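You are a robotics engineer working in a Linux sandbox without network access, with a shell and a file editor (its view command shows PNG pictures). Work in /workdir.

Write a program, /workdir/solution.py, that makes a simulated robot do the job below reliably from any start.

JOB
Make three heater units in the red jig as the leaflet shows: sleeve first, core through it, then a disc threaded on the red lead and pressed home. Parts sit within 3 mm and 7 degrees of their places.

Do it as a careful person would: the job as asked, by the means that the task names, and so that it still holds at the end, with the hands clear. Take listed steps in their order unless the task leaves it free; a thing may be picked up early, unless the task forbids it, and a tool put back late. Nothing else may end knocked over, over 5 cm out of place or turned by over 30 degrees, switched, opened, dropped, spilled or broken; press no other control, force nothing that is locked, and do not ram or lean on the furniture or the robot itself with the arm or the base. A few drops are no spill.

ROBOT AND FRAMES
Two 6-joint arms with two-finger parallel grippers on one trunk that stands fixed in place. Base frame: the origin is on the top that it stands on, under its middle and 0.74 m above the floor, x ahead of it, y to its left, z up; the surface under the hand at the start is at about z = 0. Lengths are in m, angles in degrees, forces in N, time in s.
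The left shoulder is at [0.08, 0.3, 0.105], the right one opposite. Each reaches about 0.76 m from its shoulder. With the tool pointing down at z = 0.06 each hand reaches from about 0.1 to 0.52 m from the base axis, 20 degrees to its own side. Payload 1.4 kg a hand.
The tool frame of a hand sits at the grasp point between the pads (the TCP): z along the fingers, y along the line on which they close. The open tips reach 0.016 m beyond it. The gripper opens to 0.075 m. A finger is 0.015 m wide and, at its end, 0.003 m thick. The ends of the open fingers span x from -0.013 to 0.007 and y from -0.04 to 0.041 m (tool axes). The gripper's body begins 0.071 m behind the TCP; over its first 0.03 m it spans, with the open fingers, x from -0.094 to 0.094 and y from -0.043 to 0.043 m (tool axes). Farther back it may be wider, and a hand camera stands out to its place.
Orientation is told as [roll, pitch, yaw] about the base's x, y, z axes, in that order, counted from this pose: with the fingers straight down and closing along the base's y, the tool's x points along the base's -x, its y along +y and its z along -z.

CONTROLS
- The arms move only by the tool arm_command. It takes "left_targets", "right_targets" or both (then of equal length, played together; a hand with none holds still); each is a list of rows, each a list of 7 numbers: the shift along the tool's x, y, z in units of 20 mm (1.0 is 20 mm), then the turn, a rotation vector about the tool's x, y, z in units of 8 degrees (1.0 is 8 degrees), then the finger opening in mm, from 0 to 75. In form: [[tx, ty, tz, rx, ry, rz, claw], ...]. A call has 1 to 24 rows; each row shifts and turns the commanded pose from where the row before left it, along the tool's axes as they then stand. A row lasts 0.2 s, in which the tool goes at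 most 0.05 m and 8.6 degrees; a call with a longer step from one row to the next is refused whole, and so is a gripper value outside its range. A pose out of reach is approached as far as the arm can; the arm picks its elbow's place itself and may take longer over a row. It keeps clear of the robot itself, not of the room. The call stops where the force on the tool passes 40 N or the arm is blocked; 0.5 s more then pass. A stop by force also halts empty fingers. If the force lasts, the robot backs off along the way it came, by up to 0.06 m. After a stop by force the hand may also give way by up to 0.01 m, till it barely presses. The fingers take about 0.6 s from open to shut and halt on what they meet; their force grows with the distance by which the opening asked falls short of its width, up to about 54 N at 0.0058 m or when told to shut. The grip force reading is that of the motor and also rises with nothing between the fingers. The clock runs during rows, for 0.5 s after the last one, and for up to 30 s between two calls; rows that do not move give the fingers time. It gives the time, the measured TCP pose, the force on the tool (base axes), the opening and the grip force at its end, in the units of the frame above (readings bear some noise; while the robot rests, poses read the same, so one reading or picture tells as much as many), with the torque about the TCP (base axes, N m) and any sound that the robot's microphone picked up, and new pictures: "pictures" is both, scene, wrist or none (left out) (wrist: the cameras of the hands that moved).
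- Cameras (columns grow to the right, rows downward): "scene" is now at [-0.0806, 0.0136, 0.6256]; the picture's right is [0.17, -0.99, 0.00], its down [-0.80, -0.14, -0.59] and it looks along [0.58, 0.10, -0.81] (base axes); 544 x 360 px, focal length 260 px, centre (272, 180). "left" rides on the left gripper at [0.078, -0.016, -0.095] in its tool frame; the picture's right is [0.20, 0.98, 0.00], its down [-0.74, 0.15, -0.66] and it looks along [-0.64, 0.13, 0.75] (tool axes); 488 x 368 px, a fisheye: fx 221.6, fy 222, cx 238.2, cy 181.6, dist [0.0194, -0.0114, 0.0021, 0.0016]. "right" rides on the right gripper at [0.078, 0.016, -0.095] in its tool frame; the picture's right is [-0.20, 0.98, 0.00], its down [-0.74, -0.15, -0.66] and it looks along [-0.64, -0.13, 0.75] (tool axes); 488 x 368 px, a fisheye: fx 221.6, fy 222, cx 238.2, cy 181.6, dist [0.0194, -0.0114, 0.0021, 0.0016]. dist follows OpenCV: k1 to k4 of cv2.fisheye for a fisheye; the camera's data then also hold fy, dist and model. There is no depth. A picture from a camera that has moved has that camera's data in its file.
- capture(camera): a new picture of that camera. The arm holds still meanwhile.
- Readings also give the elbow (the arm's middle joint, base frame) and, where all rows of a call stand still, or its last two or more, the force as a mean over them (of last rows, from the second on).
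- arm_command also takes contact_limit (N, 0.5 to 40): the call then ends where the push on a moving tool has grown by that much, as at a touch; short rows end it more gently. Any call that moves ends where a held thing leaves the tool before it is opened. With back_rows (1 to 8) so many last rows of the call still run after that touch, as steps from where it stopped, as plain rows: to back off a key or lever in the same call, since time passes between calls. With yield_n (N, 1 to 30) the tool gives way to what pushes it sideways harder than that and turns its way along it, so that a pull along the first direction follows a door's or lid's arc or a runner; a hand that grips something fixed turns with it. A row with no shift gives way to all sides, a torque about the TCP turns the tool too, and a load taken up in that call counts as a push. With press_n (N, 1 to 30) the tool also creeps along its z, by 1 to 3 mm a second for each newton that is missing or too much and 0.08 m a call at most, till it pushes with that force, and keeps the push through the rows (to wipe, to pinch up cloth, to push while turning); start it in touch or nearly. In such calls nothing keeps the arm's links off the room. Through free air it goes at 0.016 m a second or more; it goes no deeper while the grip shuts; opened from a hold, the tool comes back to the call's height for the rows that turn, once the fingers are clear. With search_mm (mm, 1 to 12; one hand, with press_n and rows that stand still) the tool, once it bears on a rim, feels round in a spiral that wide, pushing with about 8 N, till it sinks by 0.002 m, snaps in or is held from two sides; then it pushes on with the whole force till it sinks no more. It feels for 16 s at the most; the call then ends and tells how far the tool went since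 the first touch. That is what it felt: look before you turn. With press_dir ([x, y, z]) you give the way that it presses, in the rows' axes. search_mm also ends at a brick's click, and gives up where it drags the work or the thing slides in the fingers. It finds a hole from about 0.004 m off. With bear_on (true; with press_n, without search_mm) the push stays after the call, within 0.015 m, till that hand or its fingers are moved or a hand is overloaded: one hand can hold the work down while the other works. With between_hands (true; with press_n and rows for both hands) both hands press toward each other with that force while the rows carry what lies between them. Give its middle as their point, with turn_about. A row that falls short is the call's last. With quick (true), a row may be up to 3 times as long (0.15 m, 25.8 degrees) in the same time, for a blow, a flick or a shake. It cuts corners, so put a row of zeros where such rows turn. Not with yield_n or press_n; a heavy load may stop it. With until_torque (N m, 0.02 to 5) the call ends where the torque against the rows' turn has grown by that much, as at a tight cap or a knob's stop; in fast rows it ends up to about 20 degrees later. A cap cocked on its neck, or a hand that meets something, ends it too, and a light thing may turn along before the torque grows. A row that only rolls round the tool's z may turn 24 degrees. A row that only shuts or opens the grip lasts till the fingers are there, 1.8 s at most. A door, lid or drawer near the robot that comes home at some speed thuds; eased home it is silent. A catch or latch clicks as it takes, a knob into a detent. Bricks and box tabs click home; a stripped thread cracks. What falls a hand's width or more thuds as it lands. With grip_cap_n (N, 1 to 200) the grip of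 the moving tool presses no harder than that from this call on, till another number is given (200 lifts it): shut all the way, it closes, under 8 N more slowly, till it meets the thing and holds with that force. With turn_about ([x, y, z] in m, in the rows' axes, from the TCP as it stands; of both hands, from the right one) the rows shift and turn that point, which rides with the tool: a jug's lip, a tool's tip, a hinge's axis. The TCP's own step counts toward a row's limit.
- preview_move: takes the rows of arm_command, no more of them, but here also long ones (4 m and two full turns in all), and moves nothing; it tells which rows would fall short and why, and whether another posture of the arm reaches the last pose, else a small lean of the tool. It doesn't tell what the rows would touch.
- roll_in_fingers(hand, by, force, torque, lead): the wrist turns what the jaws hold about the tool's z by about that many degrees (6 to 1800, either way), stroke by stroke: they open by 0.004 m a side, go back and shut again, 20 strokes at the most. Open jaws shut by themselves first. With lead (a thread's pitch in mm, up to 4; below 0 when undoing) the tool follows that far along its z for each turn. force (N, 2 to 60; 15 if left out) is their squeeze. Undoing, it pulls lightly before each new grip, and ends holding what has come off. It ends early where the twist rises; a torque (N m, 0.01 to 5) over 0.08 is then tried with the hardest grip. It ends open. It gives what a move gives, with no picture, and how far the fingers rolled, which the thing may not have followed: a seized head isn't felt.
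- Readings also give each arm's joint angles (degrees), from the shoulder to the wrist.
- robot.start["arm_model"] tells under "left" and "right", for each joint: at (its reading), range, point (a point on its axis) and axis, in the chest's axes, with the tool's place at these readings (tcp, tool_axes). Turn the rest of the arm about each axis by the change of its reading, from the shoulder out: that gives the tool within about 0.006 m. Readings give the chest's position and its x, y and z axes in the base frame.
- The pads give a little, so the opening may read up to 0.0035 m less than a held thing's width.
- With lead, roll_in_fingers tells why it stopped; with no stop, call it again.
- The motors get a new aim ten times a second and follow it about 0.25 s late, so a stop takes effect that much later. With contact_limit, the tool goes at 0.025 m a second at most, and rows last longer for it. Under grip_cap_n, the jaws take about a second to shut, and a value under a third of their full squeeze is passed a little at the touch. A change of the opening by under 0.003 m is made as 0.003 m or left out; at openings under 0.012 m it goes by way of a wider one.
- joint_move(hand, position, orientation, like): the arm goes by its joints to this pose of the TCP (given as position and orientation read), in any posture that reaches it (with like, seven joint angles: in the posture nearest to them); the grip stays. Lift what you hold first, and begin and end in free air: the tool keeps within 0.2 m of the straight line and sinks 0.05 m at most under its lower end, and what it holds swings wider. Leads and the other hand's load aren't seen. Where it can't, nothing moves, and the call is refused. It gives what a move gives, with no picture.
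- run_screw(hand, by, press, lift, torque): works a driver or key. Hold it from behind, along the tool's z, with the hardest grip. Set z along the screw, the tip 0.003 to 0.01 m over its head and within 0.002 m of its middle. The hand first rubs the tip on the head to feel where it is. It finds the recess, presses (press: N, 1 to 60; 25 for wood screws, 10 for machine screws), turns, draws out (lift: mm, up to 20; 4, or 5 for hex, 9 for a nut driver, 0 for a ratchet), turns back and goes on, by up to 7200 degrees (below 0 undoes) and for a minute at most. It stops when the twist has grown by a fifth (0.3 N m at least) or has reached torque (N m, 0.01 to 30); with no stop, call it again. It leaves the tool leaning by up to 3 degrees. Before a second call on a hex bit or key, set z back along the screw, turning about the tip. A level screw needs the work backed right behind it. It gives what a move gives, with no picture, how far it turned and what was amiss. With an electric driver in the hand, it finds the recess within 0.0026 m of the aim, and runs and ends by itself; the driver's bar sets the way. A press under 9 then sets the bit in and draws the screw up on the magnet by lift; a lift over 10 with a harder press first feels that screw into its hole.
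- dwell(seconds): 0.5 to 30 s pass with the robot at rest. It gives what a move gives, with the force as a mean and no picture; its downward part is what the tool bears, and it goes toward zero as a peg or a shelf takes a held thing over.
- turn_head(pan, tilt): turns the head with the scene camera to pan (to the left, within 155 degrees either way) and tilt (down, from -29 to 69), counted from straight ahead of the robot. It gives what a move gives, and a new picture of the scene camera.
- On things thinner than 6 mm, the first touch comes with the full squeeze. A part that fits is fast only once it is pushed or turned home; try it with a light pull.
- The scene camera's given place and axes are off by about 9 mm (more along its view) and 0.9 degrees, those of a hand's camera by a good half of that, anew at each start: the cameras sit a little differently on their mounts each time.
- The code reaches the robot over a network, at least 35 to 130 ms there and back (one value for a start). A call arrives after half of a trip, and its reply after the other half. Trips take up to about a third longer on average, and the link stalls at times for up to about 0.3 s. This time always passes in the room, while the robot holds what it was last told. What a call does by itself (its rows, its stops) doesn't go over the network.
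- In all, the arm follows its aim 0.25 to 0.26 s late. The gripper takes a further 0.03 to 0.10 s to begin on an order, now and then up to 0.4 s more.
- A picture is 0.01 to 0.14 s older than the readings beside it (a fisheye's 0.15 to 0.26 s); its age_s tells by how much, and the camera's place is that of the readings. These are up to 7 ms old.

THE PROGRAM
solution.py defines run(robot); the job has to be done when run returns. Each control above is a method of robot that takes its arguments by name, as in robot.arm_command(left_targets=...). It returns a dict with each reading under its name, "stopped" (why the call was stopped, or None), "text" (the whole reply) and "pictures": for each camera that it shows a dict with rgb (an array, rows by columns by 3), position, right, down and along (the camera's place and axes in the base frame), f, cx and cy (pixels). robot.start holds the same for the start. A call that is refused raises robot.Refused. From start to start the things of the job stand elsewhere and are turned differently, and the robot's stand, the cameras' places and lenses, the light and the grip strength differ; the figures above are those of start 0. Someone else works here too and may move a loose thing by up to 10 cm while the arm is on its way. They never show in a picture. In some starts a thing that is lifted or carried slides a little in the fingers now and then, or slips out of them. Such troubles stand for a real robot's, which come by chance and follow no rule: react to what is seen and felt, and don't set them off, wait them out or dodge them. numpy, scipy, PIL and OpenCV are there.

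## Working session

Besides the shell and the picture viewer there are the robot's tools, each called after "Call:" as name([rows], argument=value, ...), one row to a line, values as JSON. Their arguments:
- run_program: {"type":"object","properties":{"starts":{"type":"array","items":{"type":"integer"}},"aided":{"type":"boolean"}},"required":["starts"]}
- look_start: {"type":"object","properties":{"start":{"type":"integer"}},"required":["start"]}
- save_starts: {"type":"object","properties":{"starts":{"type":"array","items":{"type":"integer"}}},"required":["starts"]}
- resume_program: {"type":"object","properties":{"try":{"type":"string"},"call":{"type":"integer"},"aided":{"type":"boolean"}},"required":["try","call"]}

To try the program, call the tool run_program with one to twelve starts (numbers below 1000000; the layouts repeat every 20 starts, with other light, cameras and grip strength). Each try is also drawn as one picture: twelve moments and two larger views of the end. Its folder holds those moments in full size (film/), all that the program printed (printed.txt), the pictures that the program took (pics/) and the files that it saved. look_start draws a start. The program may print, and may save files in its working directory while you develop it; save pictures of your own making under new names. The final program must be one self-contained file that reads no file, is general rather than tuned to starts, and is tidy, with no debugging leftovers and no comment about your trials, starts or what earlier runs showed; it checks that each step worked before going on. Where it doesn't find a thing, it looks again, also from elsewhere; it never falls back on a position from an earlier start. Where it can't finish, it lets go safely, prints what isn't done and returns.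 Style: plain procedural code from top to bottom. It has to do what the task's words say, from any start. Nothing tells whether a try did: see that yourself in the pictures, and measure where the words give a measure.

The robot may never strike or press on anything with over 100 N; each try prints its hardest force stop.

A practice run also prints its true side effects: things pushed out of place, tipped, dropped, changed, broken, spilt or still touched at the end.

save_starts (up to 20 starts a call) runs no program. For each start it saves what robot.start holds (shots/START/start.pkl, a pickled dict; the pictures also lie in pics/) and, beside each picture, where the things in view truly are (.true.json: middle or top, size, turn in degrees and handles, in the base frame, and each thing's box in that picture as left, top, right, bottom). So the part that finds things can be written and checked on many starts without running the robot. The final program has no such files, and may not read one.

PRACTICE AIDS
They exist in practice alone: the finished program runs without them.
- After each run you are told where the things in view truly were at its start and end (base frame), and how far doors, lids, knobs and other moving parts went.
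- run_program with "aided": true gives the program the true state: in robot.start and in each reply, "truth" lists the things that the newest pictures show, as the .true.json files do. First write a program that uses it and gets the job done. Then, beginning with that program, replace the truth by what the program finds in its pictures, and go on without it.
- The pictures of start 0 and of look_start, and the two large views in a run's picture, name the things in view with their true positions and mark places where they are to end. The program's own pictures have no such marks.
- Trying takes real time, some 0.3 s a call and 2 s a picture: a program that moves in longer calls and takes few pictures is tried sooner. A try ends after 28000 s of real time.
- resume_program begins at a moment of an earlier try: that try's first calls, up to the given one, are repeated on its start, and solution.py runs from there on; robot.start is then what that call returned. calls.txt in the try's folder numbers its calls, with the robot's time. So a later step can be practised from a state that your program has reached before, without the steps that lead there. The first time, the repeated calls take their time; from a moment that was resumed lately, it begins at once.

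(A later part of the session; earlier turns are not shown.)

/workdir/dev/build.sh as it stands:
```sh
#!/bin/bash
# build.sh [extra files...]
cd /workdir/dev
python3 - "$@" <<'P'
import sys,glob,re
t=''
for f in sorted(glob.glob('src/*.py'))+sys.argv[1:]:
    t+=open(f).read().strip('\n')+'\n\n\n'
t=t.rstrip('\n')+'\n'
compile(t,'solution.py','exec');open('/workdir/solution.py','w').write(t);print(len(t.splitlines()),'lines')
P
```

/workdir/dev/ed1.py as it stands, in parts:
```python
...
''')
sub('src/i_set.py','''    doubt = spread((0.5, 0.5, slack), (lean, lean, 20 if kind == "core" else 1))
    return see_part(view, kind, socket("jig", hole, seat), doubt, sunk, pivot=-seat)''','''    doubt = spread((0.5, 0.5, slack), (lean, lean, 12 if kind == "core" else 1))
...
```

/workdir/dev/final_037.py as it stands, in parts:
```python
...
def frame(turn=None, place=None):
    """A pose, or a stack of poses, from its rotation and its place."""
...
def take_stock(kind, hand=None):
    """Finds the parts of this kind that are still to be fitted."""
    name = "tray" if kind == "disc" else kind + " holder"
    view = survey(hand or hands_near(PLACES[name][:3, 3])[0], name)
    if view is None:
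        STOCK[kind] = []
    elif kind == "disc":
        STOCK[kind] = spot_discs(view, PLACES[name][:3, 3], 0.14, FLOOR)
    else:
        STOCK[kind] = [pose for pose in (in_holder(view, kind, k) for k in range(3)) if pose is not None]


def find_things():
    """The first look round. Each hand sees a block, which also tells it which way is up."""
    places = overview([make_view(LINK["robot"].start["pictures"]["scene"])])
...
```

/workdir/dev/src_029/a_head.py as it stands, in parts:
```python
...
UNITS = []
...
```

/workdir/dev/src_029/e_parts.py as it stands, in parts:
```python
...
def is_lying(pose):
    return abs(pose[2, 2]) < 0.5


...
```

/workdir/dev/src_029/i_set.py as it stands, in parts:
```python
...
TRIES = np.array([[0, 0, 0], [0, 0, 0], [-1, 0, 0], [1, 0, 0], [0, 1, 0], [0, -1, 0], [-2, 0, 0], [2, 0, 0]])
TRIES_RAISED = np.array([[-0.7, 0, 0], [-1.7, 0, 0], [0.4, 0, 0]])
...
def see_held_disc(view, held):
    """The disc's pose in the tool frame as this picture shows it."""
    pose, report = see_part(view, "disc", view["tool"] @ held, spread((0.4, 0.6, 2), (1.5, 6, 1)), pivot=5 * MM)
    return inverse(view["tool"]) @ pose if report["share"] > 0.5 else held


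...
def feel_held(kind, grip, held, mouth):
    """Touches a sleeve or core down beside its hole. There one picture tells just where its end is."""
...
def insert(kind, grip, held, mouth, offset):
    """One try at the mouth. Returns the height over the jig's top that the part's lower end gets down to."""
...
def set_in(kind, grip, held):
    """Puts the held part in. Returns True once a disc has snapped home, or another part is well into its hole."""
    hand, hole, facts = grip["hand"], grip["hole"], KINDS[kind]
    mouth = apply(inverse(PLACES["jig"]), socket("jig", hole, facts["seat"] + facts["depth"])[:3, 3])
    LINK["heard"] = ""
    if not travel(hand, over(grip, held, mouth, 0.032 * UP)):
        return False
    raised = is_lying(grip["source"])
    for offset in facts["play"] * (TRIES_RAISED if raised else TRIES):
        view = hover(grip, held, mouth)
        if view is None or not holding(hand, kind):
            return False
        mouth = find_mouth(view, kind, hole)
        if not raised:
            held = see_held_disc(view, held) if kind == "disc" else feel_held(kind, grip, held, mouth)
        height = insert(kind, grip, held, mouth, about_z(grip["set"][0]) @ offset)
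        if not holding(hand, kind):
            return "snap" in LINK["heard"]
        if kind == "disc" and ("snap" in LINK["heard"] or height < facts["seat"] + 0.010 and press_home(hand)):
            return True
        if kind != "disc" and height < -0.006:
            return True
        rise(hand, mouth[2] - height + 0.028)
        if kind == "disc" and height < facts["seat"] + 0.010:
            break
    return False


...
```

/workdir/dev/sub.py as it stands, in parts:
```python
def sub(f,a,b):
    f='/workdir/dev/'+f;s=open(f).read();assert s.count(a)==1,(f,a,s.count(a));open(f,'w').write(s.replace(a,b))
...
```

```bash
cd /workdir/dev; cat src/a_head.py src/b_motion.py
```

```text
"""Makes three heater units in the red jig: sleeves, then cores, then discs pressed home.

The scene camera only tells roughly where things are. Each pick and each fit is steered by the
hand's own camera, which matches the known outlines of the jig, holders, tray and parts to the
edges in its picture. Lengths are in metres and angles in degrees, unless noted.
"""
import itertools

import cv2
import numpy as np
from scipy import ndimage
from scipy.optimize import linear_sum_assignment
from scipy.spatial.transform import Rotation

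# ---------------------------------------------------------------- sizes

MM = 0.001
UP = np.array([0.0, 0.0, 1.0])
FINGERS_DOWN = np.diag([-1.0, 1.0, -1.0])
CORNERS = np.array([[1, 1, 0], [-1, 1, 0], [-1, -1, 0], [1, -1, 0]])

# Length, width, height of the side face, and height of the top above the table.
BLOCKS = {
    "jig": (0.170, 0.0554, 0.014, 0.032),
    "sleeve holder": (0.160, 0.048, 0.016, 0.016),
    "core holder": (0.160, 0.048, 0.026, 0.026),
    "tray": (0.170, 0.200, 0.0, 0.016),
}
FLOOR = 0.004
JIG_PITCH = 0.055
HOLDER_PITCH = 0.052
SLEEVE_LENGTH, SLEEVE_RADIUS = 0.030, 0.003
PIN_LENGTH, PIN_RADIUS = 0.043, 0.00165
COLLAR_HEIGHT, COLLAR_WIDTH = 0.010, 0.0086
CORE_LENGTH, LEAD_END, LEAD_RADIUS = 0.085, 0.0818, 0.0008
DISC_HEIGHT, DISC_RADIUS = 0.0073, 0.01225

# How far a unit stands out of the jig with none, one, two and three of its parts.
STANDING = (0.0, 0.014, 0.057, 0.057)

# For each kind of part: its width between the pads, the opening for taking it, the fingertips' height
# above its lower end, the height to come from, the lift that frees it, its lower end's height above
# the jig's top when seated, how far it goes in, and how far off it still finds its way. For a part that
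# has fallen: how far from its lower end its middle is, and where the fingertips take it when it lies.
KINDS = {
    "sleeve": {"width": 0.006, "opening": 0.026, "grip": 0.021, "hover": 0.045, "lift": 0.030,
               "seat": -0.016, "depth": 0.016, "play": 0.0010, "middle": 0.015, "lying grip": 0.020},
    "core": {"width": 0.009, "opening": 0.030, "grip": 0.041, "hover": 0.060, "lift": 0.050,
             "seat": -0.028, "depth": 0.042, "play": 0.0013, "middle": 0.048, "lying grip": 0.045},
    "disc": {"width": 0.025, "opening": 0.040, "grip": 0.0012, "hover": 0.045, "lift": 0.025,
             "seat": 0.025, "depth": 0.032, "play": 0.0020, "middle": 0.0},
}

# Corners of one finger in the tool frame, with y counted from its pad.
FINGER = MM * np.array([
    [6.2, 1.0, 16.3], [6.7, 3.1, 13.0], [6.6, 7.4, -10.5], [6.3, 26.1, -55.0],
    [-5.9, -0.4, 14.7], [-42.4, 1.9, -25.0], [6.5, 0.0, -10.0],
    [6.5, 0.0, -70.0], [6.5, 28.0, -70.0], [-60.0, 0.0, -60.0], [-60.0, 28.0, -70.0]])
TIP_CORNERS = FINGER[[0, 4]] * [1, 0, 1]

# What the program knows at each moment; run() fills these.
LINK = {}
HANDS = {}
PLACES = {}
STOCK = {}
UNITS = []
TURNS = {}
TROUBLES = []


# ---------------------------------------------------------------- frames

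def frame(turn=None, place=None):
    """A pose, or a stack of poses, from its rotation and its place."""
    turn = np.eye(3) if turn is None else turn
    pose = np.tile(np.eye(4), turn.shape[:-2] + (1, 1))
    pose[..., :3, :3] = turn
    pose[..., :3, 3] = 0.0 if place is None else place
    return pose


def inverse(pose):
    return frame(pose[:3, :3].T, -pose[:3, :3].T @ pose[:3, 3])


def apply(pose, points):
    return np.asarray(points) @ np.swapaxes(pose[..., :3, :3], -1, -2) + (
        pose[..., None, :3, 3] if pose.ndim > 2 else pose[:3, 3])


def shifted(pose, by):
    return frame(pose[..., :3, :3], pose[..., :3, 3] + by)


def turn_by(vector):
    """Rotation matrix of a rotation vector in radians."""
    return Rotation.from_rotvec(vector).as_matrix()


def nudge(steps):
    """Poses of small steps, each a shift and a rotation vector."""
    return frame(turn_by(steps[..., 3:]), steps[..., :3])


def step_of(pose):
    return np.r_[pose[:3, 3], Rotation.from_matrix(pose[:3, :3]).as_rotvec()]


def about_z(angle):
    return turn_by(np.radians(angle)[..., None] * UP)


def about_y(angle):
    return turn_by(np.radians(angle)[..., None] * [0, 1, 0])


def unit(vectors):
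    return vectors / (np.linalg.norm(vectors, axis=-1, keepdims=True) + 1e-12)


def apart(a, b):
    """The level distance between the places of two poses."""
    return np.linalg.norm((a - b)[..., :2, 3], axis=-1)


def bearing(vector):
    return np.degrees(np.arctan2(vector[..., 1], vector[..., 0]))


def wrapped(angle, period=360.0):
    return (angle + period / 2) % period - period / 2


def turn_onto(a, b):
    """The shortest rotation that takes direction a to direction b."""
    axis = np.cross(a, b)
    return turn_by(unit(axis) * np.arctan2(np.linalg.norm(axis), a @ b))


def hand_axes(yaw, lean):
    """Tool axes with a level closing line, the fingers leaning forward toward the bearing yaw."""
    return about_z(yaw) @ about_y(-lean) @ FINGERS_DOWN


def spread(shift_mm, turn_deg):
    """Standard deviations of a pose, along and about its own axes."""
    return np.r_[np.broadcast_to(shift_mm, 3) * MM, np.radians(np.broadcast_to(turn_deg, 3))]


# ---------------------------------------------------------------- arm motion

TRAVEL_HEIGHT = 0.17
TOUCH = 3.5

# A free tool that ends farther than this from its aim was held back, to keep the arm clear of the robot.
LONGEST_LAG = 0.010


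def reading(hand):
    """The tool's pose as the motors tell it."""
    reply = LINK["reply"]
    turn = Rotation.from_euler("xyz", reply[hand + "_orientation"], degrees=True).as_matrix()
    return frame(turn @ FINGERS_DOWN, reply[hand + "_position"])


def force_on(hand):
    return np.array(LINK["reply"][hand + "_force"])


def arm_turn(hand, place):
    return about_z(bearing(place - HANDS[hand]["base"]))


def tilt_error(hand, place):
    """The rotation from the read to the true tool axes. It swings round with the arm."""
    swing = arm_turn(hand, place)
    return swing @ HANDS[hand]["tilt"] @ np.swapaxes(swing, -1, -2)


def tool_pose(hand):
    read = reading(hand)
    return frame(tilt_error(hand, read[:3, 3]) @ read[:3, :3], read[:3, 3])


def as_command(hand, pose):
    place = pose[..., :3, 3]
    return frame(np.swapaxes(tilt_error(hand, place), -1, -2) @ pose[..., :3, :3], place)


def arm_shape(hand, poses):
    """For these tool poses: how far the tightest joint stays from its limit, the shoulder and the elbow."""
    x_axis, y_axis, z_axis, place = (poses[..., :3, k] for k in range(4))
    wrist = place - 0.0445 * x_axis - 0.166 * z_axis - HANDS[hand]["base"]
    out = unit(wrist * [1, 1, 0])
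    pitch = np.arctan2((z_axis * out).sum(-1), z_axis[..., 2])
    far = (wrist * out).sum(-1) - 0.0742 * np.sin(pitch) - 0.02
    high = wrist[..., 2] - 0.0742 * np.cos(pitch) - 0.105
    upper, fore = 0.264, 0.2523
    bend = np.arccos(np.clip((far ** 2 + high ** 2 - upper ** 2 - fore ** 2) / (2 * upper * fore), -1, 1))
    lift = np.arctan2(far, high) - np.arctan2(fore * np.sin(bend), upper + fore * np.cos(bend))
    wrist_pitch = wrapped(np.degrees(pitch - lift - bend) - 13.75)
    level_x = unit(np.cross(np.cross(UP, out), z_axis))
    roll = np.degrees(np.arctan2((y_axis * level_x).sum(-1), (x_axis * level_x).sum(-1)))
    bend = np.degrees(bend)
    room = np.minimum.reduce([0.6 * (bend - 12), 158 - bend, 88 - np.abs(wrist_pitch), 118 - np.abs(roll)])
    shoulder = HANDS[hand]["base"] + 0.02 * out + 0.105 * UP
    return room, shoulder, shoulder + upper * (np.sin(lift)[..., None] * out + np.cos(lift)[..., None] * UP)


def within_reach(hand, pose):
    """The pose, leaned outward as little as the arm needs to get there."""
    axis = -arm_turn(hand, pose[:3, 3])[:, 1]
    options = frame(turn_by(np.radians(np.arange(0, 61, 2))[:, None] * axis) @ pose[:3, :3], pose[:3, 3])
    room = arm_shape(hand, options)[0]
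    return options[np.argmax(room >= min(4.0, room.max()))]


def rows_between(start, poses, opening, stride):
    rows = []
    for end in poses:
        step = step_of(inverse(start) @ end)
        count = int(max(np.linalg.norm(step[:3]) / stride, np.linalg.norm(step[3:]) / (4 * stride))) + 1
        for k in range(count):
            shift = turn_by(step[3:] * k / count).T @ step[:3] / count
            rows.append([*map(float, shift / 0.02), *map(float, np.degrees(step[3:]) / count / 8), opening / MM])
        start = end
    return rows


def command(hand, poses=(), opening=None, stride=0.03, pause=0):
    """Runs the aim through these poses. Returns False if the arm was stopped or fell short on the way."""
    state = HANDS[hand]
    if opening is not None:
        state["opening"] = float(opening)
    rows = rows_between(state["aim"], poses, state["opening"], stride)
    rows += [[0.0] * 6 + [state["opening"] / MM]] * pause
    if len(poses):
        state["aim"] = poses[-1]
    for k in range(0, len(rows), 24):
        reply = LINK["reply"] = LINK["robot"].arm_command(**{hand + "_targets": rows[k:k + 24]}, pictures="none")
        LINK["heard"] += reply["text"].partition("heard:")[2].partition("\n")[0]
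        if "left the tool" in reply["text"]:
            LINK["last seen"] = reading(hand)[:3, 3]
        if reply["stopped"] or "commanded pose is now" in reply["text"]:
            state["aim"] = reading(hand)
            return False
        if "out of reach" in reply["text"]:
            state["aim"] = shifted(reading(hand), -state["lag"])
            return False
    if np.linalg.norm(force_on(hand)) < TOUCH:
        lag = (reading(hand) - state["aim"])[:3, 3]
        if np.linalg.norm(lag) > LONGEST_LAG:
            state["aim"], state["lag"] = reading(hand), np.zeros(3)
            return False
        state["lag"] = 0.3 * state["lag"] + 0.7 * lag
    return True


def move(hand, pose, stride=0.03):
    """A short straight move, aimed off by as much as the soft joints lag behind hereabouts."""
    return command(hand, [shifted(as_command(hand, pose), -HANDS[hand]["lag"])], stride=stride)


def route(hand, start, goal):
    """Poses that lead up from start, across at travel height clear of the arm's base, and down to goal."""
    base = HANDS[hand]["base"]
    angles = [Rotation.from_matrix(arm_turn(hand, end[:3, 3]).T @ end[:3, :3] @ FINGERS_DOWN).as_euler("ZYX")
              for end in (start, goal)]
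    tops = [np.r_[end[:2, 3], max(end[2, 3], TRAVEL_HEIGHT)] for end in (start, goal)]
    nearest = min(np.linalg.norm((top - base)[:2]) for top in tops)
    poses = [shifted(start, t * (tops[0] - start[:3, 3])) for t in (0.25, 0.5, 0.75)]
    for t in np.linspace(0, 1, 9):
        place = tops[0] + t * (tops[1] - tops[0])
        out = (place - base) * [1, 1, 0]
        least = min(0.22, nearest + 0.3 * t * (1 - t))
        place = place + unit(out) * max(0.0, least - np.linalg.norm(out))
        turn = Rotation.from_euler("ZYX", angles[0] + t * (angles[1] - angles[0])).as_matrix()
        poses.append(frame(arm_turn(hand, place) @ turn @ FINGERS_DOWN, place))
    poses += [shifted(goal, t * (tops[1] - goal[:3, 3])) for t in (0.75, 0.5, 0.25, 0.0)]
    return [within_reach(hand, pose) for pose in poses]


def preview(hand, poses):
    """What the robot says of running the aim through these poses."""
    rows = rows_between(HANDS[hand]["aim"], poses, HANDS[hand]["opening"], 10.0)
    return LINK["robot"].preview_move(**{hand + "_targets": rows})["text"]


def travel(hand, goal, opening=None):
    """Brings the tool to a far pose. Returns False if it didn't get there."""
    goal = within_reach(hand, as_command(hand, goal))
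    for _ in range(2):
        poses = route(hand, HANDS[hand]["aim"], goal)
        if "robot's body" in preview(hand, poses):
            break
        if command(hand, poses, opening, pause=1):
            return True
        if LINK["reply"]["stopped"]:
            break
    return False


def settle(hand, pose, within=0.5 * MM):
    """Brings the tool to the pose against the joints' friction. Returns False if it was stopped."""
    for _ in range(6):
        if not move(hand, pose, stride=0.008):
            return False
        if np.linalg.norm((pose - reading(hand))[:3, 3] * [1, 1, 0.5]) < within:
            break
    return True


def set_fingers(hand, opening):
    command(hand, opening=opening, pause=4)
    return LINK["reply"][hand + "_opening"]


def lower(hand, depth, step=1.5 * MM, limit=TOUCH):
    """Lowers the tool step by step, giving way sideways. Returns True once it bears on something."""
    count = int(np.ceil(depth / step))
    for _ in range(count):
        sideways = force_on(hand) * [1, 1, 0]
        give = unit(sideways) * np.clip(np.linalg.norm(sideways) - 2, 0, 3) * 0.25 * MM
        if not command(hand, [shifted(HANDS[hand]["aim"], give - depth / count * UP)]):
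            return bool(LINK["reply"]["stopped"])
        if force_on(hand)[2] > limit and command(hand, pause=3) and force_on(hand)[2] > limit - 0.5:
            return True
    return False


def rise(hand, height):
    """Raises the tool straight up from where it really is."""
    start = frame(HANDS[hand]["aim"][:3, :3], reading(hand)[:3, 3] - HANDS[hand]["lag"])
    poses = [within_reach(hand, shifted(start, t * height * UP)) for t in (0.0, 0.25, 0.5, 0.75, 1.0)]
    return command(hand, poses, stride=0.008)
```

```bash
cd /workdir/dev; cat src/e_parts.py; cat debug.py
```

```text
# ---------------------------------------------------------------- the parts' outlines
# A part's frame lies at its lower end, with z along its axis.

def tube(eye, radius, low, high, count, mix, ends):
    """Silhouette of an upright cylinder seen from above, with its lower and upper ends or without."""
    facing = bearing(eye)
    parts = [flanks(eye, radius, low + 0.5 * MM, high - 0.5 * MM, count, mix)]
    count = int(5 + 1500 * radius)
    if "lower" in ends:
        parts.append(arc(radius, low, facing - 65, facing + 65, count, mix))
    if "upper" in ends:
        parts.append(arc(radius, high, facing + 105, facing + 255, count, mix))
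    return np.vstack(parts)


def sleeve_shape(sunk):
    def shape(view, eye):
        facing = bearing(eye)
        if view.get("over") == "jig":
            return np.vstack([tube(eye, SLEEVE_RADIUS, sunk, SLEEVE_LENGTH, 10, -REDDER, []),
                              arc(2.5 * MM, SLEEVE_LENGTH - 0.3 * MM, facing + 135, facing + 225, 9, -REDDER)])
        return np.vstack([tube(eye, SLEEVE_RADIUS, sunk, SLEEVE_LENGTH, 8, PALER, ["upper"]),
                          arc(SLEEVE_RADIUS, SLEEVE_LENGTH, facing - 60, facing + 60, 7, PALER)])
    return shape


def collar_outline(eye):
    corners = CORNERS * COLLAR_WIDTH / 2
    low, high = PIN_LENGTH * UP, (PIN_LENGTH + COLLAR_HEIGHT) * UP
    ahead = np.roll(corners, -1, axis=0)
    facing = (unit(eye - low - corners) * unit(corners + ahead)).sum(axis=1)
    parts = []
    for k, (a, b) in enumerate(zip(corners, ahead)):
        inset = 0.1 * (b - a)
        if not 0 < facing[k] < 0.25:
            parts.append(line(a + inset + high, b - inset + high, 6, PALER))
        if facing[k] > 0:
            parts.append(line(a + inset + low, b - inset + low, 6, ANY_CHANGE))
        if (facing[k] > 0) != (facing[k - 3] > 0):
            parts.append(line(*((b + low, b + high) if facing[k] > 0 else (b + high, b + low)), 5, ANY_CHANGE))
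    return np.vstack(parts)


def core_shape(sunk):
    def shape(view, eye):
        parts = [collar_outline(eye),
                 tube(eye, LEAD_RADIUS, PIN_LENGTH + COLLAR_HEIGHT + 6 * MM, LEAD_END, 12, REDDER, []),
                 arc(0.3 * MM, LEAD_END, bearing(eye) + 150, bearing(eye) + 210, 4, REDDER)]
        if sunk < PIN_LENGTH - 10 * MM:
            parts.append(tube(eye, PIN_RADIUS, max(sunk, 4 * MM), PIN_LENGTH - 5 * MM, 10, ANY_CHANGE, []))
        return np.vstack(parts)
    return shape


def disc_shape(sunk):
    def shape(view, eye):
        facing = bearing(eye)
        return np.vstack([tube(eye, DISC_RADIUS, sunk, DISC_HEIGHT, 3, ANY_CHANGE, ["lower", "upper"]),
                          arc(DISC_RADIUS, DISC_HEIGHT, facing - 65, facing + 65, 16, BRIGHTER)])
    return shape


def end_shape(kind):
    """The lower end of a sleeve or core against the red jig. Blur makes it look a little short."""
    sizes = {"sleeve": (3.0, 1.5, 14.0, 2.5, 0.3), "core": (1.65, 4.0, 22.0, 0.5, 1.4)}
    radius, low, high, blunt, short = MM * np.array(sizes[kind])

    def shape(view, eye):
        return np.vstack([flanks(eye, radius, low, high, 8, -REDDER),
                          arc(blunt, short, bearing(eye) - 45, bearing(eye) + 45, 8, -REDDER)])
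    return shape


def see_lean(view, kind, part, likely):
    """The angle by which a held part leans about its lower end, from the edges that show between the fingers."""
    eye = apply(inverse(part), view["eye"][:3, 3])
    if kind == "sleeve":
        outline = arc(SLEEVE_RADIUS, SLEEVE_LENGTH, bearing(eye) + 140, bearing(eye) + 220, 8, -PALER)
    else:
        near, across = np.array([np.sign(eye[0]) * COLLAR_WIDTH / 2, 0, 0]), np.array([0, 3 * MM, 0])
        edges = PIN_LENGTH * UP + near, (PIN_LENGTH + COLLAR_HEIGHT) * UP - near
        outline = np.vstack([line(edge - across, edge + across, 7, ANY_CHANGE) for edge in edges])
    angles = np.r_[0.0, np.arange(-30, 30.1, 0.5)]
    unmasked = dict(view, clear=np.ones_like(view["clear"]), slopes={})
    scores = rough_scores(unmasked, part @ frame(about_y(angles)), outline, 0.8, 4.0)
    return angles[np.argmax(scores - 0.02 * (angles - likely) ** 2)]


def see_part(view, kind, guess, doubt, sunk=0.0, pivot=0.0):
    """Fits a part that stands this deep in its hole and may tip about a point this high on it."""
    shape = {"sleeve": sleeve_shape, "core": core_shape, "disc": disc_shape}[kind](sunk)
    raised = lambda view, eye: shape(view, eye + pivot * UP) - np.r_[pivot * UP, np.zeros(6)]
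    blurs = (4, 2, 1.5, 1) if doubt[:3].max() > 2 * MM else (2, 1.5, 1)
    pose, report = fit([view], raised, guess @ frame(None, pivot * UP), doubt, blurs=blurs)
    return pose @ frame(None, -pivot * UP), report


def spot_discs(view, centre, span, height):
    """Discs that lie near centre, with their lower faces at about this height."""
    white, places = plan_view(view, colour_maps(view)["white"], height + DISC_HEIGHT, centre, span, 2 * MM)
    radius = np.hypot(*np.mgrid[-12:13, -12:13]) * 2 * MM
    inner, ring = radius < DISC_RADIUS - 2 * MM, (radius > DISC_RADIUS + 5 * MM) & (radius < 0.024)
    scores = cv2.filter2D(white, -1, inner / inner.sum() - ring / ring.sum())
    discs = []
    for place in places[(scores == ndimage.maximum_filter(scores, 13)) & (scores > 0.4)]:
        if any(np.linalg.norm((place - disc[:3, 3])[:2]) < 0.018 for disc in discs):
            continue
        pose, report = see_part(view, "disc", frame(None, place - DISC_HEIGHT * UP), spread((4, 4, 2.5), 1))
        if report["share"] > 0.65 and report["seen"] > 0.6:
            discs.append(pose)
    return discs


# ---------------------------------------------------------------- parts that have fallen

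# Spots along a loose part that differ from their surroundings: the spot's distance in mm from the part's
# middle, how far lengthwise and to both sides the surroundings lie, and whether it is paler (0) or redder (1).
MARKS = {
    "sleeve": [(at, 0, 5.5, 0) for at in range(-13, 14, 5)] + [(-13, -6, 1.5, 0), (13, 6, 1.5, 0)] * 2,
    "core": ([(at, 0, 4.5, 0) for at in range(-43, -10, 8)] + [(at, 0, 3, 1) for at in range(12, 31, 6)]
             + [(-2.5, 0, 7.5, 0), (2.5, 0, 7.5, 0), (-2.5, -5, 3.5, 0), (2.5, 5, 3.5, 0)]),
}


def outside(name, points):
    """How far these points lie beyond the block's edge, seen from above."""
    return (np.abs(apply(inverse(PLACES[name]), points))[..., :2] - np.array(BLOCKS[name][:2]) / 2).max(-1)


def floor_on(name):
    return FLOOR if name == "tray" else BLOCKS[name][3]


def ground(points):
    """The height of what a loose part at these points would rest on."""
    return np.max([(outside(name, points) < 0) * floor_on(name) for name in BLOCKS], axis=0)


def is_lying(pose):
    return abs(pose[2, 2]) < 0.5


def loose_pose(kind, feet, yaw=None):
    """Poses of a part that rests with its middle over these points: lying toward the bearing yaw, or standing."""
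    if yaw is None:
        return frame(about_z(0 * feet[..., 0]), feet)
    turn = about_z(yaw + 0 * feet[..., 0]) @ about_y(90.0)
    return frame(turn, feet + KINDS[kind]["width"] / 2 * UP - KINDS[kind]["middle"] * turn[..., 2])


def middle_of(kind, pose):
    return pose[..., :3, 3] + KINDS[kind]["middle"] * pose[..., :3, 2]


def foot_of(kind, pose):
    """The point under the middle of a loose part, on what it rests on."""
    return middle_of(kind, pose) - KINDS[kind]["width"] / 2 * UP if is_lying(pose) else pose[:3, 3]


def loose_scores(view, kind, poses):
    """How much the picture looks like a loose sleeve or core at each of these poses (up to 1)."""
    if "tints" not in view:
        soft = cv2.GaussianBlur(view["image"], (0, 0), 0.7)
        pale = soft.min(-1) * (1 - colour_maps(view)["tray"])
        view["tints"] = np.dstack([pale, soft[..., 0] - soft[..., 1], view["clear"]]).astype(np.float32)
    at, lengthwise, sideways, redder = np.array(MARKS[kind]).T[..., None]
    poses = (inverse(view["eye"]) @ poses)[:, None]
    middles, axes = middle_of(kind, poses), poses[..., :3, 2]
    side = unit(np.cross(axes, middles))
    spots, beyond = middles + MM * at * axes, MM * lengthwise * unit(np.cross(middles, side))
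    own, left, right = (sample(view["tints"], to_pixels(view, points)) for points in (
        spots, spots + beyond + MM * sideways * side, spots + beyond - MM * sideways * side))
    contrast = (own - np.maximum(left, right)) * own[..., 2:]
    contrast = np.where(redder[:, 0], contrast[..., 1], contrast[..., 0]) - 0.2 * np.abs(left - right)[..., 1]
    return (contrast / (np.abs(contrast) + 10)).mean(axis=1)


def points_round(centre, span):
    cell = np.clip(span / 30, 0.5 * MM, 1.5 * MM)
    return centre + np.mgrid[-span:span:cell, -span:span:cell, 0:1].reshape(3, -1).T


def spot_loose(view, kind, feet, yaws):
    """The sleeves or cores that rest on any of these points at any of these yaws, best first, each with a score."""
    pale = view["rgb"].min(-1)
    odd = (pale.astype(np.float32) - cv2.medianBlur(pale, 41)) * view["clear"]
    pixels = pixels_of(view, np.eye(4), middle_of(kind, loose_pose(kind, feet, yaws[0])))
    feet = feet[ndimage.map_coordinates(odd, pixels.T[::-1], order=1) > 6][:30000]
    scores = np.array([loose_scores(view, kind, loose_pose(kind, feet, yaw)) for yaw in yaws if len(feet)])
    found = []
    while scores.size and scores.max() > 0.4:
        turn, at = np.unravel_index(scores.argmax(), scores.shape)
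        found.append((loose_pose(kind, feet[at], yaws[turn]), scores.max()))
        scores[:, np.linalg.norm((feet - feet[at])[:, :2], axis=1) < 0.02] = 0
    return found


def refind(view, kind, part, doubt):
    """A loose part's pose in a new picture, or None. doubt tells in mm how far off the old pose may be."""
    foot, span = foot_of(kind, part), 2 * doubt[0] * MM
    if kind != "disc":
        yaws = bearing(part[:3, 2]) + np.arange(-15, 15.1, 1.5) if is_lying(part) else [None]
        return next((pose for pose, _ in spot_loose(view, kind, points_round(foot, span + 3 * MM), yaws)), None)
    if span > 0.01:
        discs = [disc for disc in spot_discs(view, foot, 2 * span, foot[2]) if apart(disc, part) < span]
        return min(discs, key=lambda disc: apart(disc, part), default=None)
    pose, report = see_part(view, kind, frame(None, foot), spread(doubt, 0.6))
    return pose if report["share"] > 0.5 else None


# ================================================================ DEBUG
import os, pickle, time, traceback, sys
np.set_printoptions(precision=2, suppress=True, linewidth=250)
_D = dict(depth=0, calls=0, fits=[], pics={}, out=None, t=0.0, pic=None)
def _f(x):
    if isinstance(x, np.ndarray) and x.shape == (4, 4):
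        z = x[:3, 2]
        return '<%.1f %.1f %.1f|y%.1f z%.1f,%.1f>' % (*x[:3, 3] * 1e3, bearing(x[:3, 0]), *np.degrees(np.arcsin(np.clip(z[:2], -1, 1))))
    if isinstance(x, dict):
        if 'rgb' in x: return 'pic%s' % x.get('n')
        return '{' + ' '.join('%s:%s' % (k, _f(v)) for k, v in x.items() if k != 'doubt') + '}'
    if isinstance(x, (list, tuple)): return '[' + ' '.join(map(_f, x[:8])) + ']'
    if isinstance(x, (float, np.floating)): return '%.4g' % x
    if callable(x): return x.__qualname__.split('.')[0]
    return str(x)
def say(*a):
    _D['out'].write('%3d %5.1f %s%s\n' % (_D['calls'], _D['t'], '  ' * _D['depth'], ' '.join(map(_f, a)))); _D['out'].flush()
class _Robot:
    def __init__(s, r): s.r = r; s.start = r.start; s.Refused = r.Refused
    def __getattr__(s, n):
        def call(**k):
            r = getattr(s.r, n)(**k)
            if n != 'preview_move': _D['calls'] += 1; _D['t'] = r.get('time', _D['t'])
            elif 'every row' not in r['text']: say('PREVIEW', r['text'][:140])
            if n == 'capture': r['pictures'][k['camera']]['n'] = _D['calls']; c = _D.setdefault('caps', {}); c[_D['calls']] = len(c)
            if n not in ('capture', 'preview_move'):
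                extra = [l for l in r['text'].split('\n') if not l.startswith(('left_', 'right_', 'left joints allow', 'right joints allow', 'time', 'chest', 'head', 'truth'))]
                extra = ' '.join(extra).strip()
                if extra or r.get('stopped'): say('!!', n, r.get('stopped'), extra[:400])
                if VERBOSE:
                    h = 'left' if 'left_targets' in k else 'right'
                    say('.', h, len(k.get(h + '_targets', [])), 'lag', (np.array(r[h + '_position']) - HANDS[h]['aim'][:3, 3]) * 1e3, r[h + '_force'], r[h + '_opening'], r[h + '_grip_force'])
            if 'truth' in r: _D.setdefault('truth', {})[_D['calls']] = r['truth']
            return r
        return call
def _trace(name):
    f = globals()[name]
    def g(*a, **k):
        say('>', name, *a); _D['depth'] += 1
        try: r = f(*a, **k)
        finally: _D['depth'] -= 1
        if r is not None: say('<', name, r)
        return r
    globals()[name] = g
_fit = fit
def fit(views, shape, guess, doubt, *a, **k):
    pose, rep = _fit(views, shape, guess, doubt, *a, **k)
    v = views[0]
    o = shape(v, apply(inverse(pose), v['eye'][:3, 3])); px, n, seen = outline_pixels(v, pose, o)
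    _D.setdefault('poses', []).append((v.get('n'), _D.get('kind'), guess, pose, rep['share']))
    _D['fits'].append((v.get('n'), _f(shape), px.astype(np.float32), seen, rep['share']))
    st = step_of(inverse(guess) @ pose)
    say('fit', v, _D.pop('kind', None) or shape, 'step', st[:3] * 1e3, np.degrees(st[3:]), 'sh %.2f seen %.2f sw %.2f sc %.0f' % (rep['share'], rep['seen'], rep['swell'], rep['score']))
    return pose, rep
_see = see_part
def see_part(view, kind, *a, **k):
    _D['kind'] = kind
    return _see(view, kind, *a, **k)
_sight = sight_block
def sight_block(hand, view, name, *a, **k):
    r = _sight(hand, view, name, *a, **k)
    _D['pics'][view['n']].update(eye=view['eye'], tool=view['tool'], places=dict(PLACES), over=view.get('over'))
    return r
_look = look
def look(hand):
    v = _look(hand)
    _D['pics'][v['n']] = dict({k: x for k, x in v.items() if k not in ('image', 'slopes', 'rgb', 'clear')}, hand=hand, opening=LINK['reply'][hand + '_opening'], places=dict(PLACES))
    return v
VERBOSE = True
_held = see_held_disc
def see_held_disc(view, held):
    r = _held(view, held); d = inverse(held) @ r
    say('HOLD disc', 'd', d[:3, 3] * 1e3, np.degrees(step_of(d)[3:]), TRUE('disc', view))
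    return r
def TRUE(kind, view=None):
    n = max(_D['pics']); tool = _D['pics'][n]['tool']; ts = [t for t in _D.get('truth', {}).get(n, []) if t['name'].endswith(kind)]
    if not ts: return ''
    t = min(ts, key=lambda t: np.linalg.norm(np.array(t['centre']) - tool[:3, 3]))
    return 'true %s z%d tilt %d' % (np.round(np.array(t['centre'][:2]) * 1e3), round(t['foot_top_z'][0] * 1e3), t['tilt'])
_chk = feel_held
def feel_held(kind, grip, held, mouth):
    r = _chk(kind, grip, held, mouth); d = inverse(held) @ r
    say('HOLD', kind, 'd', d[:3, 3] * 1e3, np.degrees(step_of(d)[3:]), 'mouth', mouth * 1e3, TRUE(kind))
    return r
_ins = insert
def insert(kind, grip, held, mouth, offset):
    r = _ins(kind, grip, held, mouth, offset)
    say('INSERT', kind, 'offset', offset * 1e3, 'above seat %.1f' % ((r - KINDS[kind]['seat']) * 1e3), 'set', grip['set'], 'miss', (apply(tool_pose(grip['hand']), held[:3, 3]) - apply(PLACES['jig'], mouth))[:2] * 1e3, 'F', force_on(grip['hand']), TRUE(kind))
    return r
_spot = spot_block
def spot_block(view, name, *a, **k):
    r = _spot(view, name, *a, **k)
    if 'dist' not in view or a[1] > 0.1: say('spot', name, r)
    return r
for _n in 'find_mount survey take_stock choose_grip pick set_in press_home is_seated find_stray lay_down press_loose_disc'.split():
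    if _n in globals(): _trace(_n)
_strays = spot_strays
def spot_strays(hand, kind, place, turn):
    r = _strays(hand, kind, place, turn)
    say('STRAYS', hand, kind, place * 1e3, turn, *['%s%s%.2f' % (np.round(foot_of(kind, p) * 1e3).astype(int), 'y%d ' % bearing(p[:3, 2]) if is_lying(p) else 'up ', s) for p, s in sorted(r, key=lambda m: -m[1])[:4]])
    return r
_refind = refind
def refind(view, kind, part, doubt):
    r = _refind(view, kind, part, doubt)
    if kind != 'disc': say('REFIND', view, kind, doubt[0], 'None' if r is None else '%s yaw %.1f score %.2f' % ((foot_of(kind, r) - foot_of(kind, part)) * 1e3, bearing(r[:3, 2]), loose_scores(view, kind, r[None])[0]))
    return r
_run = run
def run(robot):
    _D['out'] = open('log.txt', 'w'); t = time.process_time()
    try: _run(_Robot(robot))
    except Exception:
        say(traceback.format_exc()); print(traceback.format_exc()[-1200:])
    finally:
        say('END', PLACES, [np.degrees(Rotation.from_matrix(h['tilt']).as_rotvec()) for h in HANDS.values()])
        print('calls', _D['calls'], 'time', _D['t'], 'cpu %.0f' % (time.process_time() - t))
        pickle.dump({k: _D.get(k) for k in ('fits', 'pics', 'truth', 'caps', 'poses')}, open('dbg.pkl', 'wb'))
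```

```bash
cd /workdir/dev; cat > /tmp/e.py <<'EOF'
import sys; sys.path.insert(0,'/workdir/dev')
from sub import sub
sub('src/i_set.py','''    raised = is_lying(grip["source"])
    for offset in facts["play"] * (TRIES_RAISED if raised else TRIES):
''','''    raised, picked = is_lying(grip["source"]), held
    for count, offset in enumerate(facts["play"] * (TRIES_RAISED if raised else TRIES)):
''')
sub('src/i_set.py','''        if not raised:
            held = see_held_disc(view, held) if kind == "disc" else feel_held(kind, grip, held, mouth)
''','''        if kind == "disc":
            held = see_held_disc(view, held)
        elif not raised:
            held = feel_held(kind, grip, held, mouth)
            # A lean is hard to see between the fingers, so every other try goes by how the part was picked.
            if count % 2:
                held = frame(picked[:3, :3], held[:3, 3])
''')
EOF
python /tmp/e.py; grep -n "def is_lying" -A2 src/e_parts.py; grep -n "def at_source" -A14 src/f_plan.py; sed -n '/^def set_in/,/^def press_loose/p' src/i_set.py; ./build.sh debug.py
```

```text
140:def is_lying(pose):
141-    return abs(pose[2, 2]) < 0.5
142-
def set_in(kind, grip, held):
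    """Puts the held part in. Returns True once a disc has snapped home, or another part is well into its hole."""
    hand, hole, facts = grip["hand"], grip["hole"], KINDS[kind]
    mouth = apply(inverse(PLACES["jig"]), socket("jig", hole, facts["seat"] + facts["depth"])[:3, 3])
    LINK["heard"] = ""
    if not travel(hand, over(grip, held, mouth, 0.032 * UP)):
        return False
    raised, picked = is_lying(grip["source"]), held
    for count, offset in enumerate(facts["play"] * (TRIES_RAISED if raised else TRIES)):
        view = hover(grip, held, mouth)
        if view is None or not holding(hand, kind):
            return False
        mouth = find_mouth(view, kind, hole)
        if kind == "disc":
            held = see_held_disc(view, held)
        elif not raised:
            held = feel_held(kind, grip, held, mouth)
            # A lean is hard to see between the fingers, so every other try goes by how the part was picked.
            if count % 2:
                held = frame(picked[:3, :3], held[:3, 3])
        height = insert(kind, grip, held, mouth, about_z(grip["set"][0]) @ offset)
        if not holding(hand, kind):
            return "snap" in LINK["heard"]
        if kind == "disc" and ("snap" in LINK["heard"] or height < facts["seat"] + 0.010 and press_home(hand)):
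            return True
        if kind != "disc" and height < -0.006:
            return True
        rise(hand, mouth[2] - height + 0.028)
        if kind == "disc" and height < facts["seat"] + 0.010:
            break
    return False


def press_loose_disc(grip):
1752 lines
```

```bash
cd /workdir/dev; cat > x_lean.py <<'EOF'


# harness: the seen lean of every core is wrong by 7 degrees
_true_lean = see_lean
def see_lean(view, kind, part, likely):
    if kind != "core":
        return _true_lean(view, kind, part, likely)
    return (-7.0, 7.0, -7.0)[sum(u >= 2 for u in UNITS) % 3]
EOF
./build.sh x_lean.py debug.py
```

```text
1760 lines
```

Call:
run_program(starts=[620105,2,15], aided=true)

```text
start 620105: the program ran to its end; ended at 666 s after 679 calls; force stops 0; side effects: none; picture: runs/039_start620105/film.png
truly, at the start (base frame, m): large core middle [0.365, 0.132, 0.047], turned -107.0 degrees; large core middle [0.354, 0.081, 0.047], turned -98.0 degrees; large core middle [0.347, 0.029, 0.047], turned -89.0 degrees; leaflet middle [0.52, 0.219, 0.133], turned -89.0 degrees; small carton middle [0.557, -0.17, 0.04], turned -93.0 degrees; core holder middle [0.355, 0.08, 0.013], turned -100.0 degrees; shallow disc tray middle [0.102, 0.504, 0.008], turned -91.0 degrees; small carton middle [0.547, 0.65, 0.05], turned -86.0 degrees; sleeve holder middle [0.103, 0.012, 0.008], turned -102.0 degrees
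truly, at the end (base frame, m): large sleeve middle [0.177, 0.175, 0.031], turned -90.0 degrees; large core middle [0.178, 0.231, 0.046], turned -93.0 degrees; large sleeve middle [0.177, 0.23, 0.031], turned -47.0 degrees; large core middle [0.178, 0.174, 0.047], turned -90.0 degrees; large sleeve middle [0.177, 0.285, 0.031], turned -4.0 degrees; large core middle [0.178, 0.286, 0.046], turned -4.0 degrees; large disc middle [0.178, 0.232, 0.061], turned 167.0 degrees; large disc middle [0.178, 0.287, 0.061], turned -143.0 degrees; large disc middle [0.178, 0.174, 0.061], turned -153.0 degrees; shallow disc tray middle [0.102, 0.504, 0.008], turned -91.0 degrees; yellow tray middle [0.127, -0.685, 0.013], turned -90.0 degrees; small carton middle [0.557, -0.17, 0.04], turned -93.0 degrees; small carton middle [0.547, 0.65, 0.05], turned -86.0 degrees; packet middle [0.177, -0.835, 0.015], turned -76.0 degrees
Unit 1 is done.
Unit 2 is done.
Unit 3 is done.
calls 631 time 665.5 cpu 43

start 2: the program ran to its end; ended at 762 s after 780 calls; force stops 0; side effects: none; picture: runs/039_start2/film.png
truly, at the start (base frame, m): large sleeve middle [0.368, -0.18, 0.019], turned -121.0 degrees; large core middle [0.48, -0.168, 0.047], turned -99.0 degrees; large sleeve middle [0.341, -0.225, 0.019], turned -121.0 degrees; large sleeve middle [0.315, -0.269, 0.019], turned -121.0 degrees; large core middle [0.477, -0.272, 0.047], turned -81.0 degrees; large disc middle [0.243, 0.231, 0.008], turned -86.0 degrees; large disc middle [0.287, 0.176, 0.008], turned -86.0 degrees; large disc middle [0.336, 0.228, 0.008], turned -86.0 degrees; sleeve holder middle [0.341, -0.225, 0.008], turned -121.0 degrees; core holder middle [0.478, -0.22, 0.013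], turned -92.0 degrees; shallow disc tray middle [0.29, 0.207, 0.008], turned -84.0 degrees; small carton middle [0.697, 0.4, 0.05], turned -86.0 degrees; small carton middle [0.707, -0.42, 0.04], turned -93.0 degrees; leaflet middle [0.669, -0.062, 0.133], turned -87.0 degrees
truly, at the end (base frame, m): large sleeve middle [0.327, -0.02, 0.031], turned -90.0 degrees; large core middle [0.328, 0.036, 0.046], turned -90.0 degrees; large sleeve middle [0.327, -0.075, 0.031], turned -90.0 degrees; large core middle [0.328, -0.076, 0.046], turned -90.0 degrees; large sleeve middle [0.327, 0.035, 0.031], turned -90.0 degrees; large core middle [0.327, -0.021, 0.047], turned -90.0 degrees; large disc middle [0.328, -0.022, 0.061], turned -157.0 degrees; large disc middle [0.328, -0.077, 0.061], turned -137.0 degrees; large disc middle [0.328, 0.037, 0.061], turned -87.0 degrees; sleeve holder middle [0.341, -0.225, 0.008], turned -121.0 degrees; shallow disc tray middle [0.29, 0.206, 0.008], turned -84.0 degrees; core holder middle [0.478, -0.221, 0.013], turned -92.0 degrees; small carton middle [0.697, 0.4, 0.05], turned -86.0 degrees; small carton middle [0.707, -0.42, 0.04], turned -93.0 degrees
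Unit 1 is done.
Unit 2 is done.
Unit 3 is done.
calls 732 time 761.6 cpu 41

start 15: the program ran to its end; ended at 734 s after 724 calls; force stops 0; side effects: none; picture: runs/039_start15/film.png
truly, at the start (base frame, m): large core middle [0.255, 0.12, 0.047], turned -101.0 degrees; large core middle [0.247, 0.017, 0.047], turned -83.0 degrees; leaflet middle [0.482, 0.179, 0.133], turned -99.0 degrees; small carton middle [0.557, -0.17, 0.04], turned -93.0 degrees; core holder middle [0.25, 0.068, 0.013], turned -94.0 degrees; shallow disc tray middle [0.171, 0.529, 0.008], turned -64.0 degrees; small carton middle [0.547, 0.65, 0.05], turned -86.0 degrees; sleeve holder middle [0.107, -0.012, 0.008], turned -104.0 degrees
truly, at the end (base frame, m): large sleeve middle [0.177, 0.175, 0.031], turned -90.0 degrees; large core middle [0.176, 0.176, 0.046], turned -91.0 degrees; large sleeve middle [0.177, 0.23, 0.031], turned -33.0 degrees; large core middle [0.175, 0.23, 0.046], turned -80.0 degrees; large sleeve middle [0.177, 0.285, 0.031], turned 15.0 degrees; large core middle [0.179, 0.286, 0.046], turned 15.0 degrees; large disc middle [0.179, 0.286, 0.061], turned -123.0 degrees; large disc middle [0.175, 0.23, 0.061], turned -124.0 degrees; large disc middle [0.175, 0.176, 0.061], turned -124.0 degrees; shallow disc tray middle [0.171, 0.529, 0.008], turned -64.0 degrees; yellow tray middle [0.127, -0.685, 0.013], turned -90.0 degrees; small carton middle [0.557, -0.17, 0.04], turned -93.0 degrees; small carton middle [0.547, 0.65, 0.05], turned -86.0 degrees; packet middle [0.177, -0.835, 0.015], turned -76.0 degrees
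Unit 1 is done.
Unit 2 is done.
Unit 3 is done.
calls 677 time 734.4 cpu 40
```

```bash
cd /workdir; for r in runs/039_*; do echo $r; grep -E "(HOLD|INSERT) core" $r/log.txt | cut -c1-230; done
```

```text
runs/039_start15
235 290.0   HOLD core d [-0.43 -0.01  0.05] [-0. -7. -0.] mouth [-55.22   0.6   14.04] true [177. 272.] z31 tilt 3
265 313.7   INSERT core offset [0. 0. 0.] above seat 0.2 set [12.5 5] miss [-2.64 -0.92] F [ 3.4  0.5 19.1] true [179. 286.] z4 tilt 3
297 357.3   HOLD core d [-0.75 -0.11  0.65] [0. 7. 0.] mouth [ 0.38  0.5  14.04] true [173. 243.] z31 tilt 2
319 374.4   INSERT core offset [0. 0. 0.] above seat 24.7 set [12.83 20] miss [-0.02 -0.4 ] F [-3.1  0.  16.4] true [172. 230.] z29 tilt 7
334 390.4   HOLD core d [-0.23  0.07 -0.07] [0. 7. 0.] mouth [ 0.66  0.47 14.03] true [170. 242.] z31 tilt 8
376 422.8   INSERT core offset [0. 0. 0.] above seat -0.5 set [12.83 20] miss [-0.58  0.46] F [-1.4 -0.3  7.8] true [177. 231.] z4 tilt 1
406 461.2   HOLD core d [-3.24 -0.3   2.14] [-0. -7.  0.] mouth [55.08 -0.16 13.99] true [172. 189.] z31 tilt 1
426 476.9   INSERT core offset [0. 0. 0.] above seat 22.9 set [2.423 25] miss [-0.58 -0.37] F [-1.4  0.1  8.1] true [181. 175.] z26 tilt 6
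439 490.6   HOLD core d [ 0.23  0.01 -0.15] [-0. -7.  0.] mouth [55.01 -0.06 14.  ] true [180. 190.] z31 tilt 5
476 520.3   INSERT core offset [0. 0. 0.] above seat -1.8 set [2.423 25] miss [ 1.33 -0.  ] F [-2.7  0.7 14.3] true [177. 176.] z4 tilt 1
runs/039_start2
226 261.7   HOLD core d [-1.68  0.09  0.62] [-0. -7.  0.] mouth [55.63 -0.12 14.  ] true [326. -63.] z31 tilt 1
246 276.9   INSERT core offset [0. 0. 0.] above seat 27.0 set [-1.116 30] miss [-0.33  0.54] F [-0.8  1.1  8.6] true [332. -75.] z31 tilt 7
259 290.4   HOLD core d [-0.07  0.03 -0.08] [-0. -7.  0.] mouth [55.19 -0.15 14.  ] true [332. -63.] z31 tilt 7
295 319.0   INSERT core offset [0. 0. 0.] above seat -1.1 set [-1.116 30] miss [ 0.05 -0.31] F [-2.  -0.6 11.7] true [327. -75.] z4 tilt 0
324 358.7   HOLD core d [-1.81 -0.06  1.39] [0. 7. 0.] mouth [ 0.09  0.16 14.02] true [325.  -9.] z31 tilt 1
342 372.2   INSERT core offset [0. 0. 0.] above seat 30.8 set [-1.181 25] miss [-0.03  0.72] F [-2.6  0.6 10.2] true [322. -20.] z35 tilt 8
354 384.9   HOLD core d [-0.2 -0.1 -0. ] [0. 7. 0.] mouth [ 0.39 -0.04 14.01] true [323.  -7.] z31 tilt 8
395 416.0   INSERT core offset [0. 0. 0.] above seat -0.6 set [-1.181 25] miss [-0.4  -0.06] F [-0.8 -0.1  8.1] true [327. -21.] z4 tilt 1
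428 457.2   HOLD core d [-3.14  0.06  0.93] [-0. -7.  0.] mouth [-54.82   0.04  14.01] true [324.  21.] z31 tilt 1
465 485.5   INSERT core offset [0. 0. 0.] above seat 22.1 set [-1.025 25] miss [-0.59  0.77] F [-0.9  0.2  9.8] true [331.  35.] z27 tilt 6
477 498.2   HOLD core d [ 0.66 -0.07 -0.36] [-0. -7.  0.] mouth [-54.4    0.08  14.02] true [331.  21.] z31 tilt 5
512 525.6   INSERT core offset [0. 0. 0.] above seat -1.1 set [-1.025 25] miss [0.97 0.54] F [-1.3  0.7  9.2] true [327.  35.] z4 tilt 1
runs/039_start620105
229 276.3   HOLD core d [-2.02  0.05  1.87] [ 0. -7. -0.] mouth [-54.78   0.29  14.01] true [180. 272.] z31 tilt 1
262 300.5   INSERT core offset [0. 0. 0.] above seat 20.4 set [29.82 15] miss [-1.05 -0.44] F [-0.5 -1.  12.7] true [180. 287.] z24 tilt 6
296 345.4   HOLD core d [-1.98  0.06  0.81] [ 0.  7. -0.] mouth [ 0.43  0.17 14.  ] true [174. 245.] z31 tilt 1
327 367.5   INSERT core offset [0. 0. 0.] above seat 18.1 set [9.864 20] miss [ 1.08 -0.53] F [-1.1 -0.1  8.1] true [174. 230.] z22 tilt 5
361 407.0   HOLD core d [-1.72 -0.18  1.15] [-0. -7. -0.] mouth [55.06  0.16 14.02] true [178. 190.] z31 tilt 1
385 424.2   INSERT core offset [0. 0. 0.] above seat 26.7 set [0.187 25] miss [-1.44  0.25] F [-1.4  0.6 13.7] true [182. 176.] z30 tilt 7
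398 437.3   HOLD core d [ 0.72 -0.   -0.5 ] [-0. -7. -0.] mouth [55.02  0.07 14.01] true [183. 189.] z31 tilt 6
430 461.8   INSERT core offset [0. 0. 0.] above seat -0.5 set [0.187 25] miss [ 1.58 -0.07] F [-2.9 -0.6  9.7] true [178. 176.] z4 tilt 1
```

```bash
cd /workdir/dev; ./build.sh; cp ../solution.py final_040.py; md5sum ../solution.py; python -m pyflakes ../solution.py; awk 'length>120' ../solution.py | wc -l; diff final_037.py final_040.py
```

```text
1634 lines
6d267b8c557000bf4b8962ddc295bb80  ../solution.py
0
1468,1469c1468,1469
<     raised = is_lying(grip["source"])
<     for offset in facts["play"] * (TRIES_RAISED if raised else TRIES):
---
>     raised, picked = is_lying(grip["source"]), held
>     for count, offset in enumerate(facts["play"] * (TRIES_RAISED if raised else TRIES)):
1474,1475c1474,1480
<         if not raised:
<             held = see_held_disc(view, held) if kind == "disc" else feel_held(kind, grip, held, mouth)
---
>         if kind == "disc":
>             held = see_held_disc(view, held)
>         elif not raised:
>             held = feel_held(kind, grip, held, mouth)
>             # A lean is hard to see between the fingers, so every other try goes by how the part was picked.
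>             if count % 2:
>                 held = frame(picked[:3, :3], held[:3, 3])
python3.13: No module named pyflakes
```

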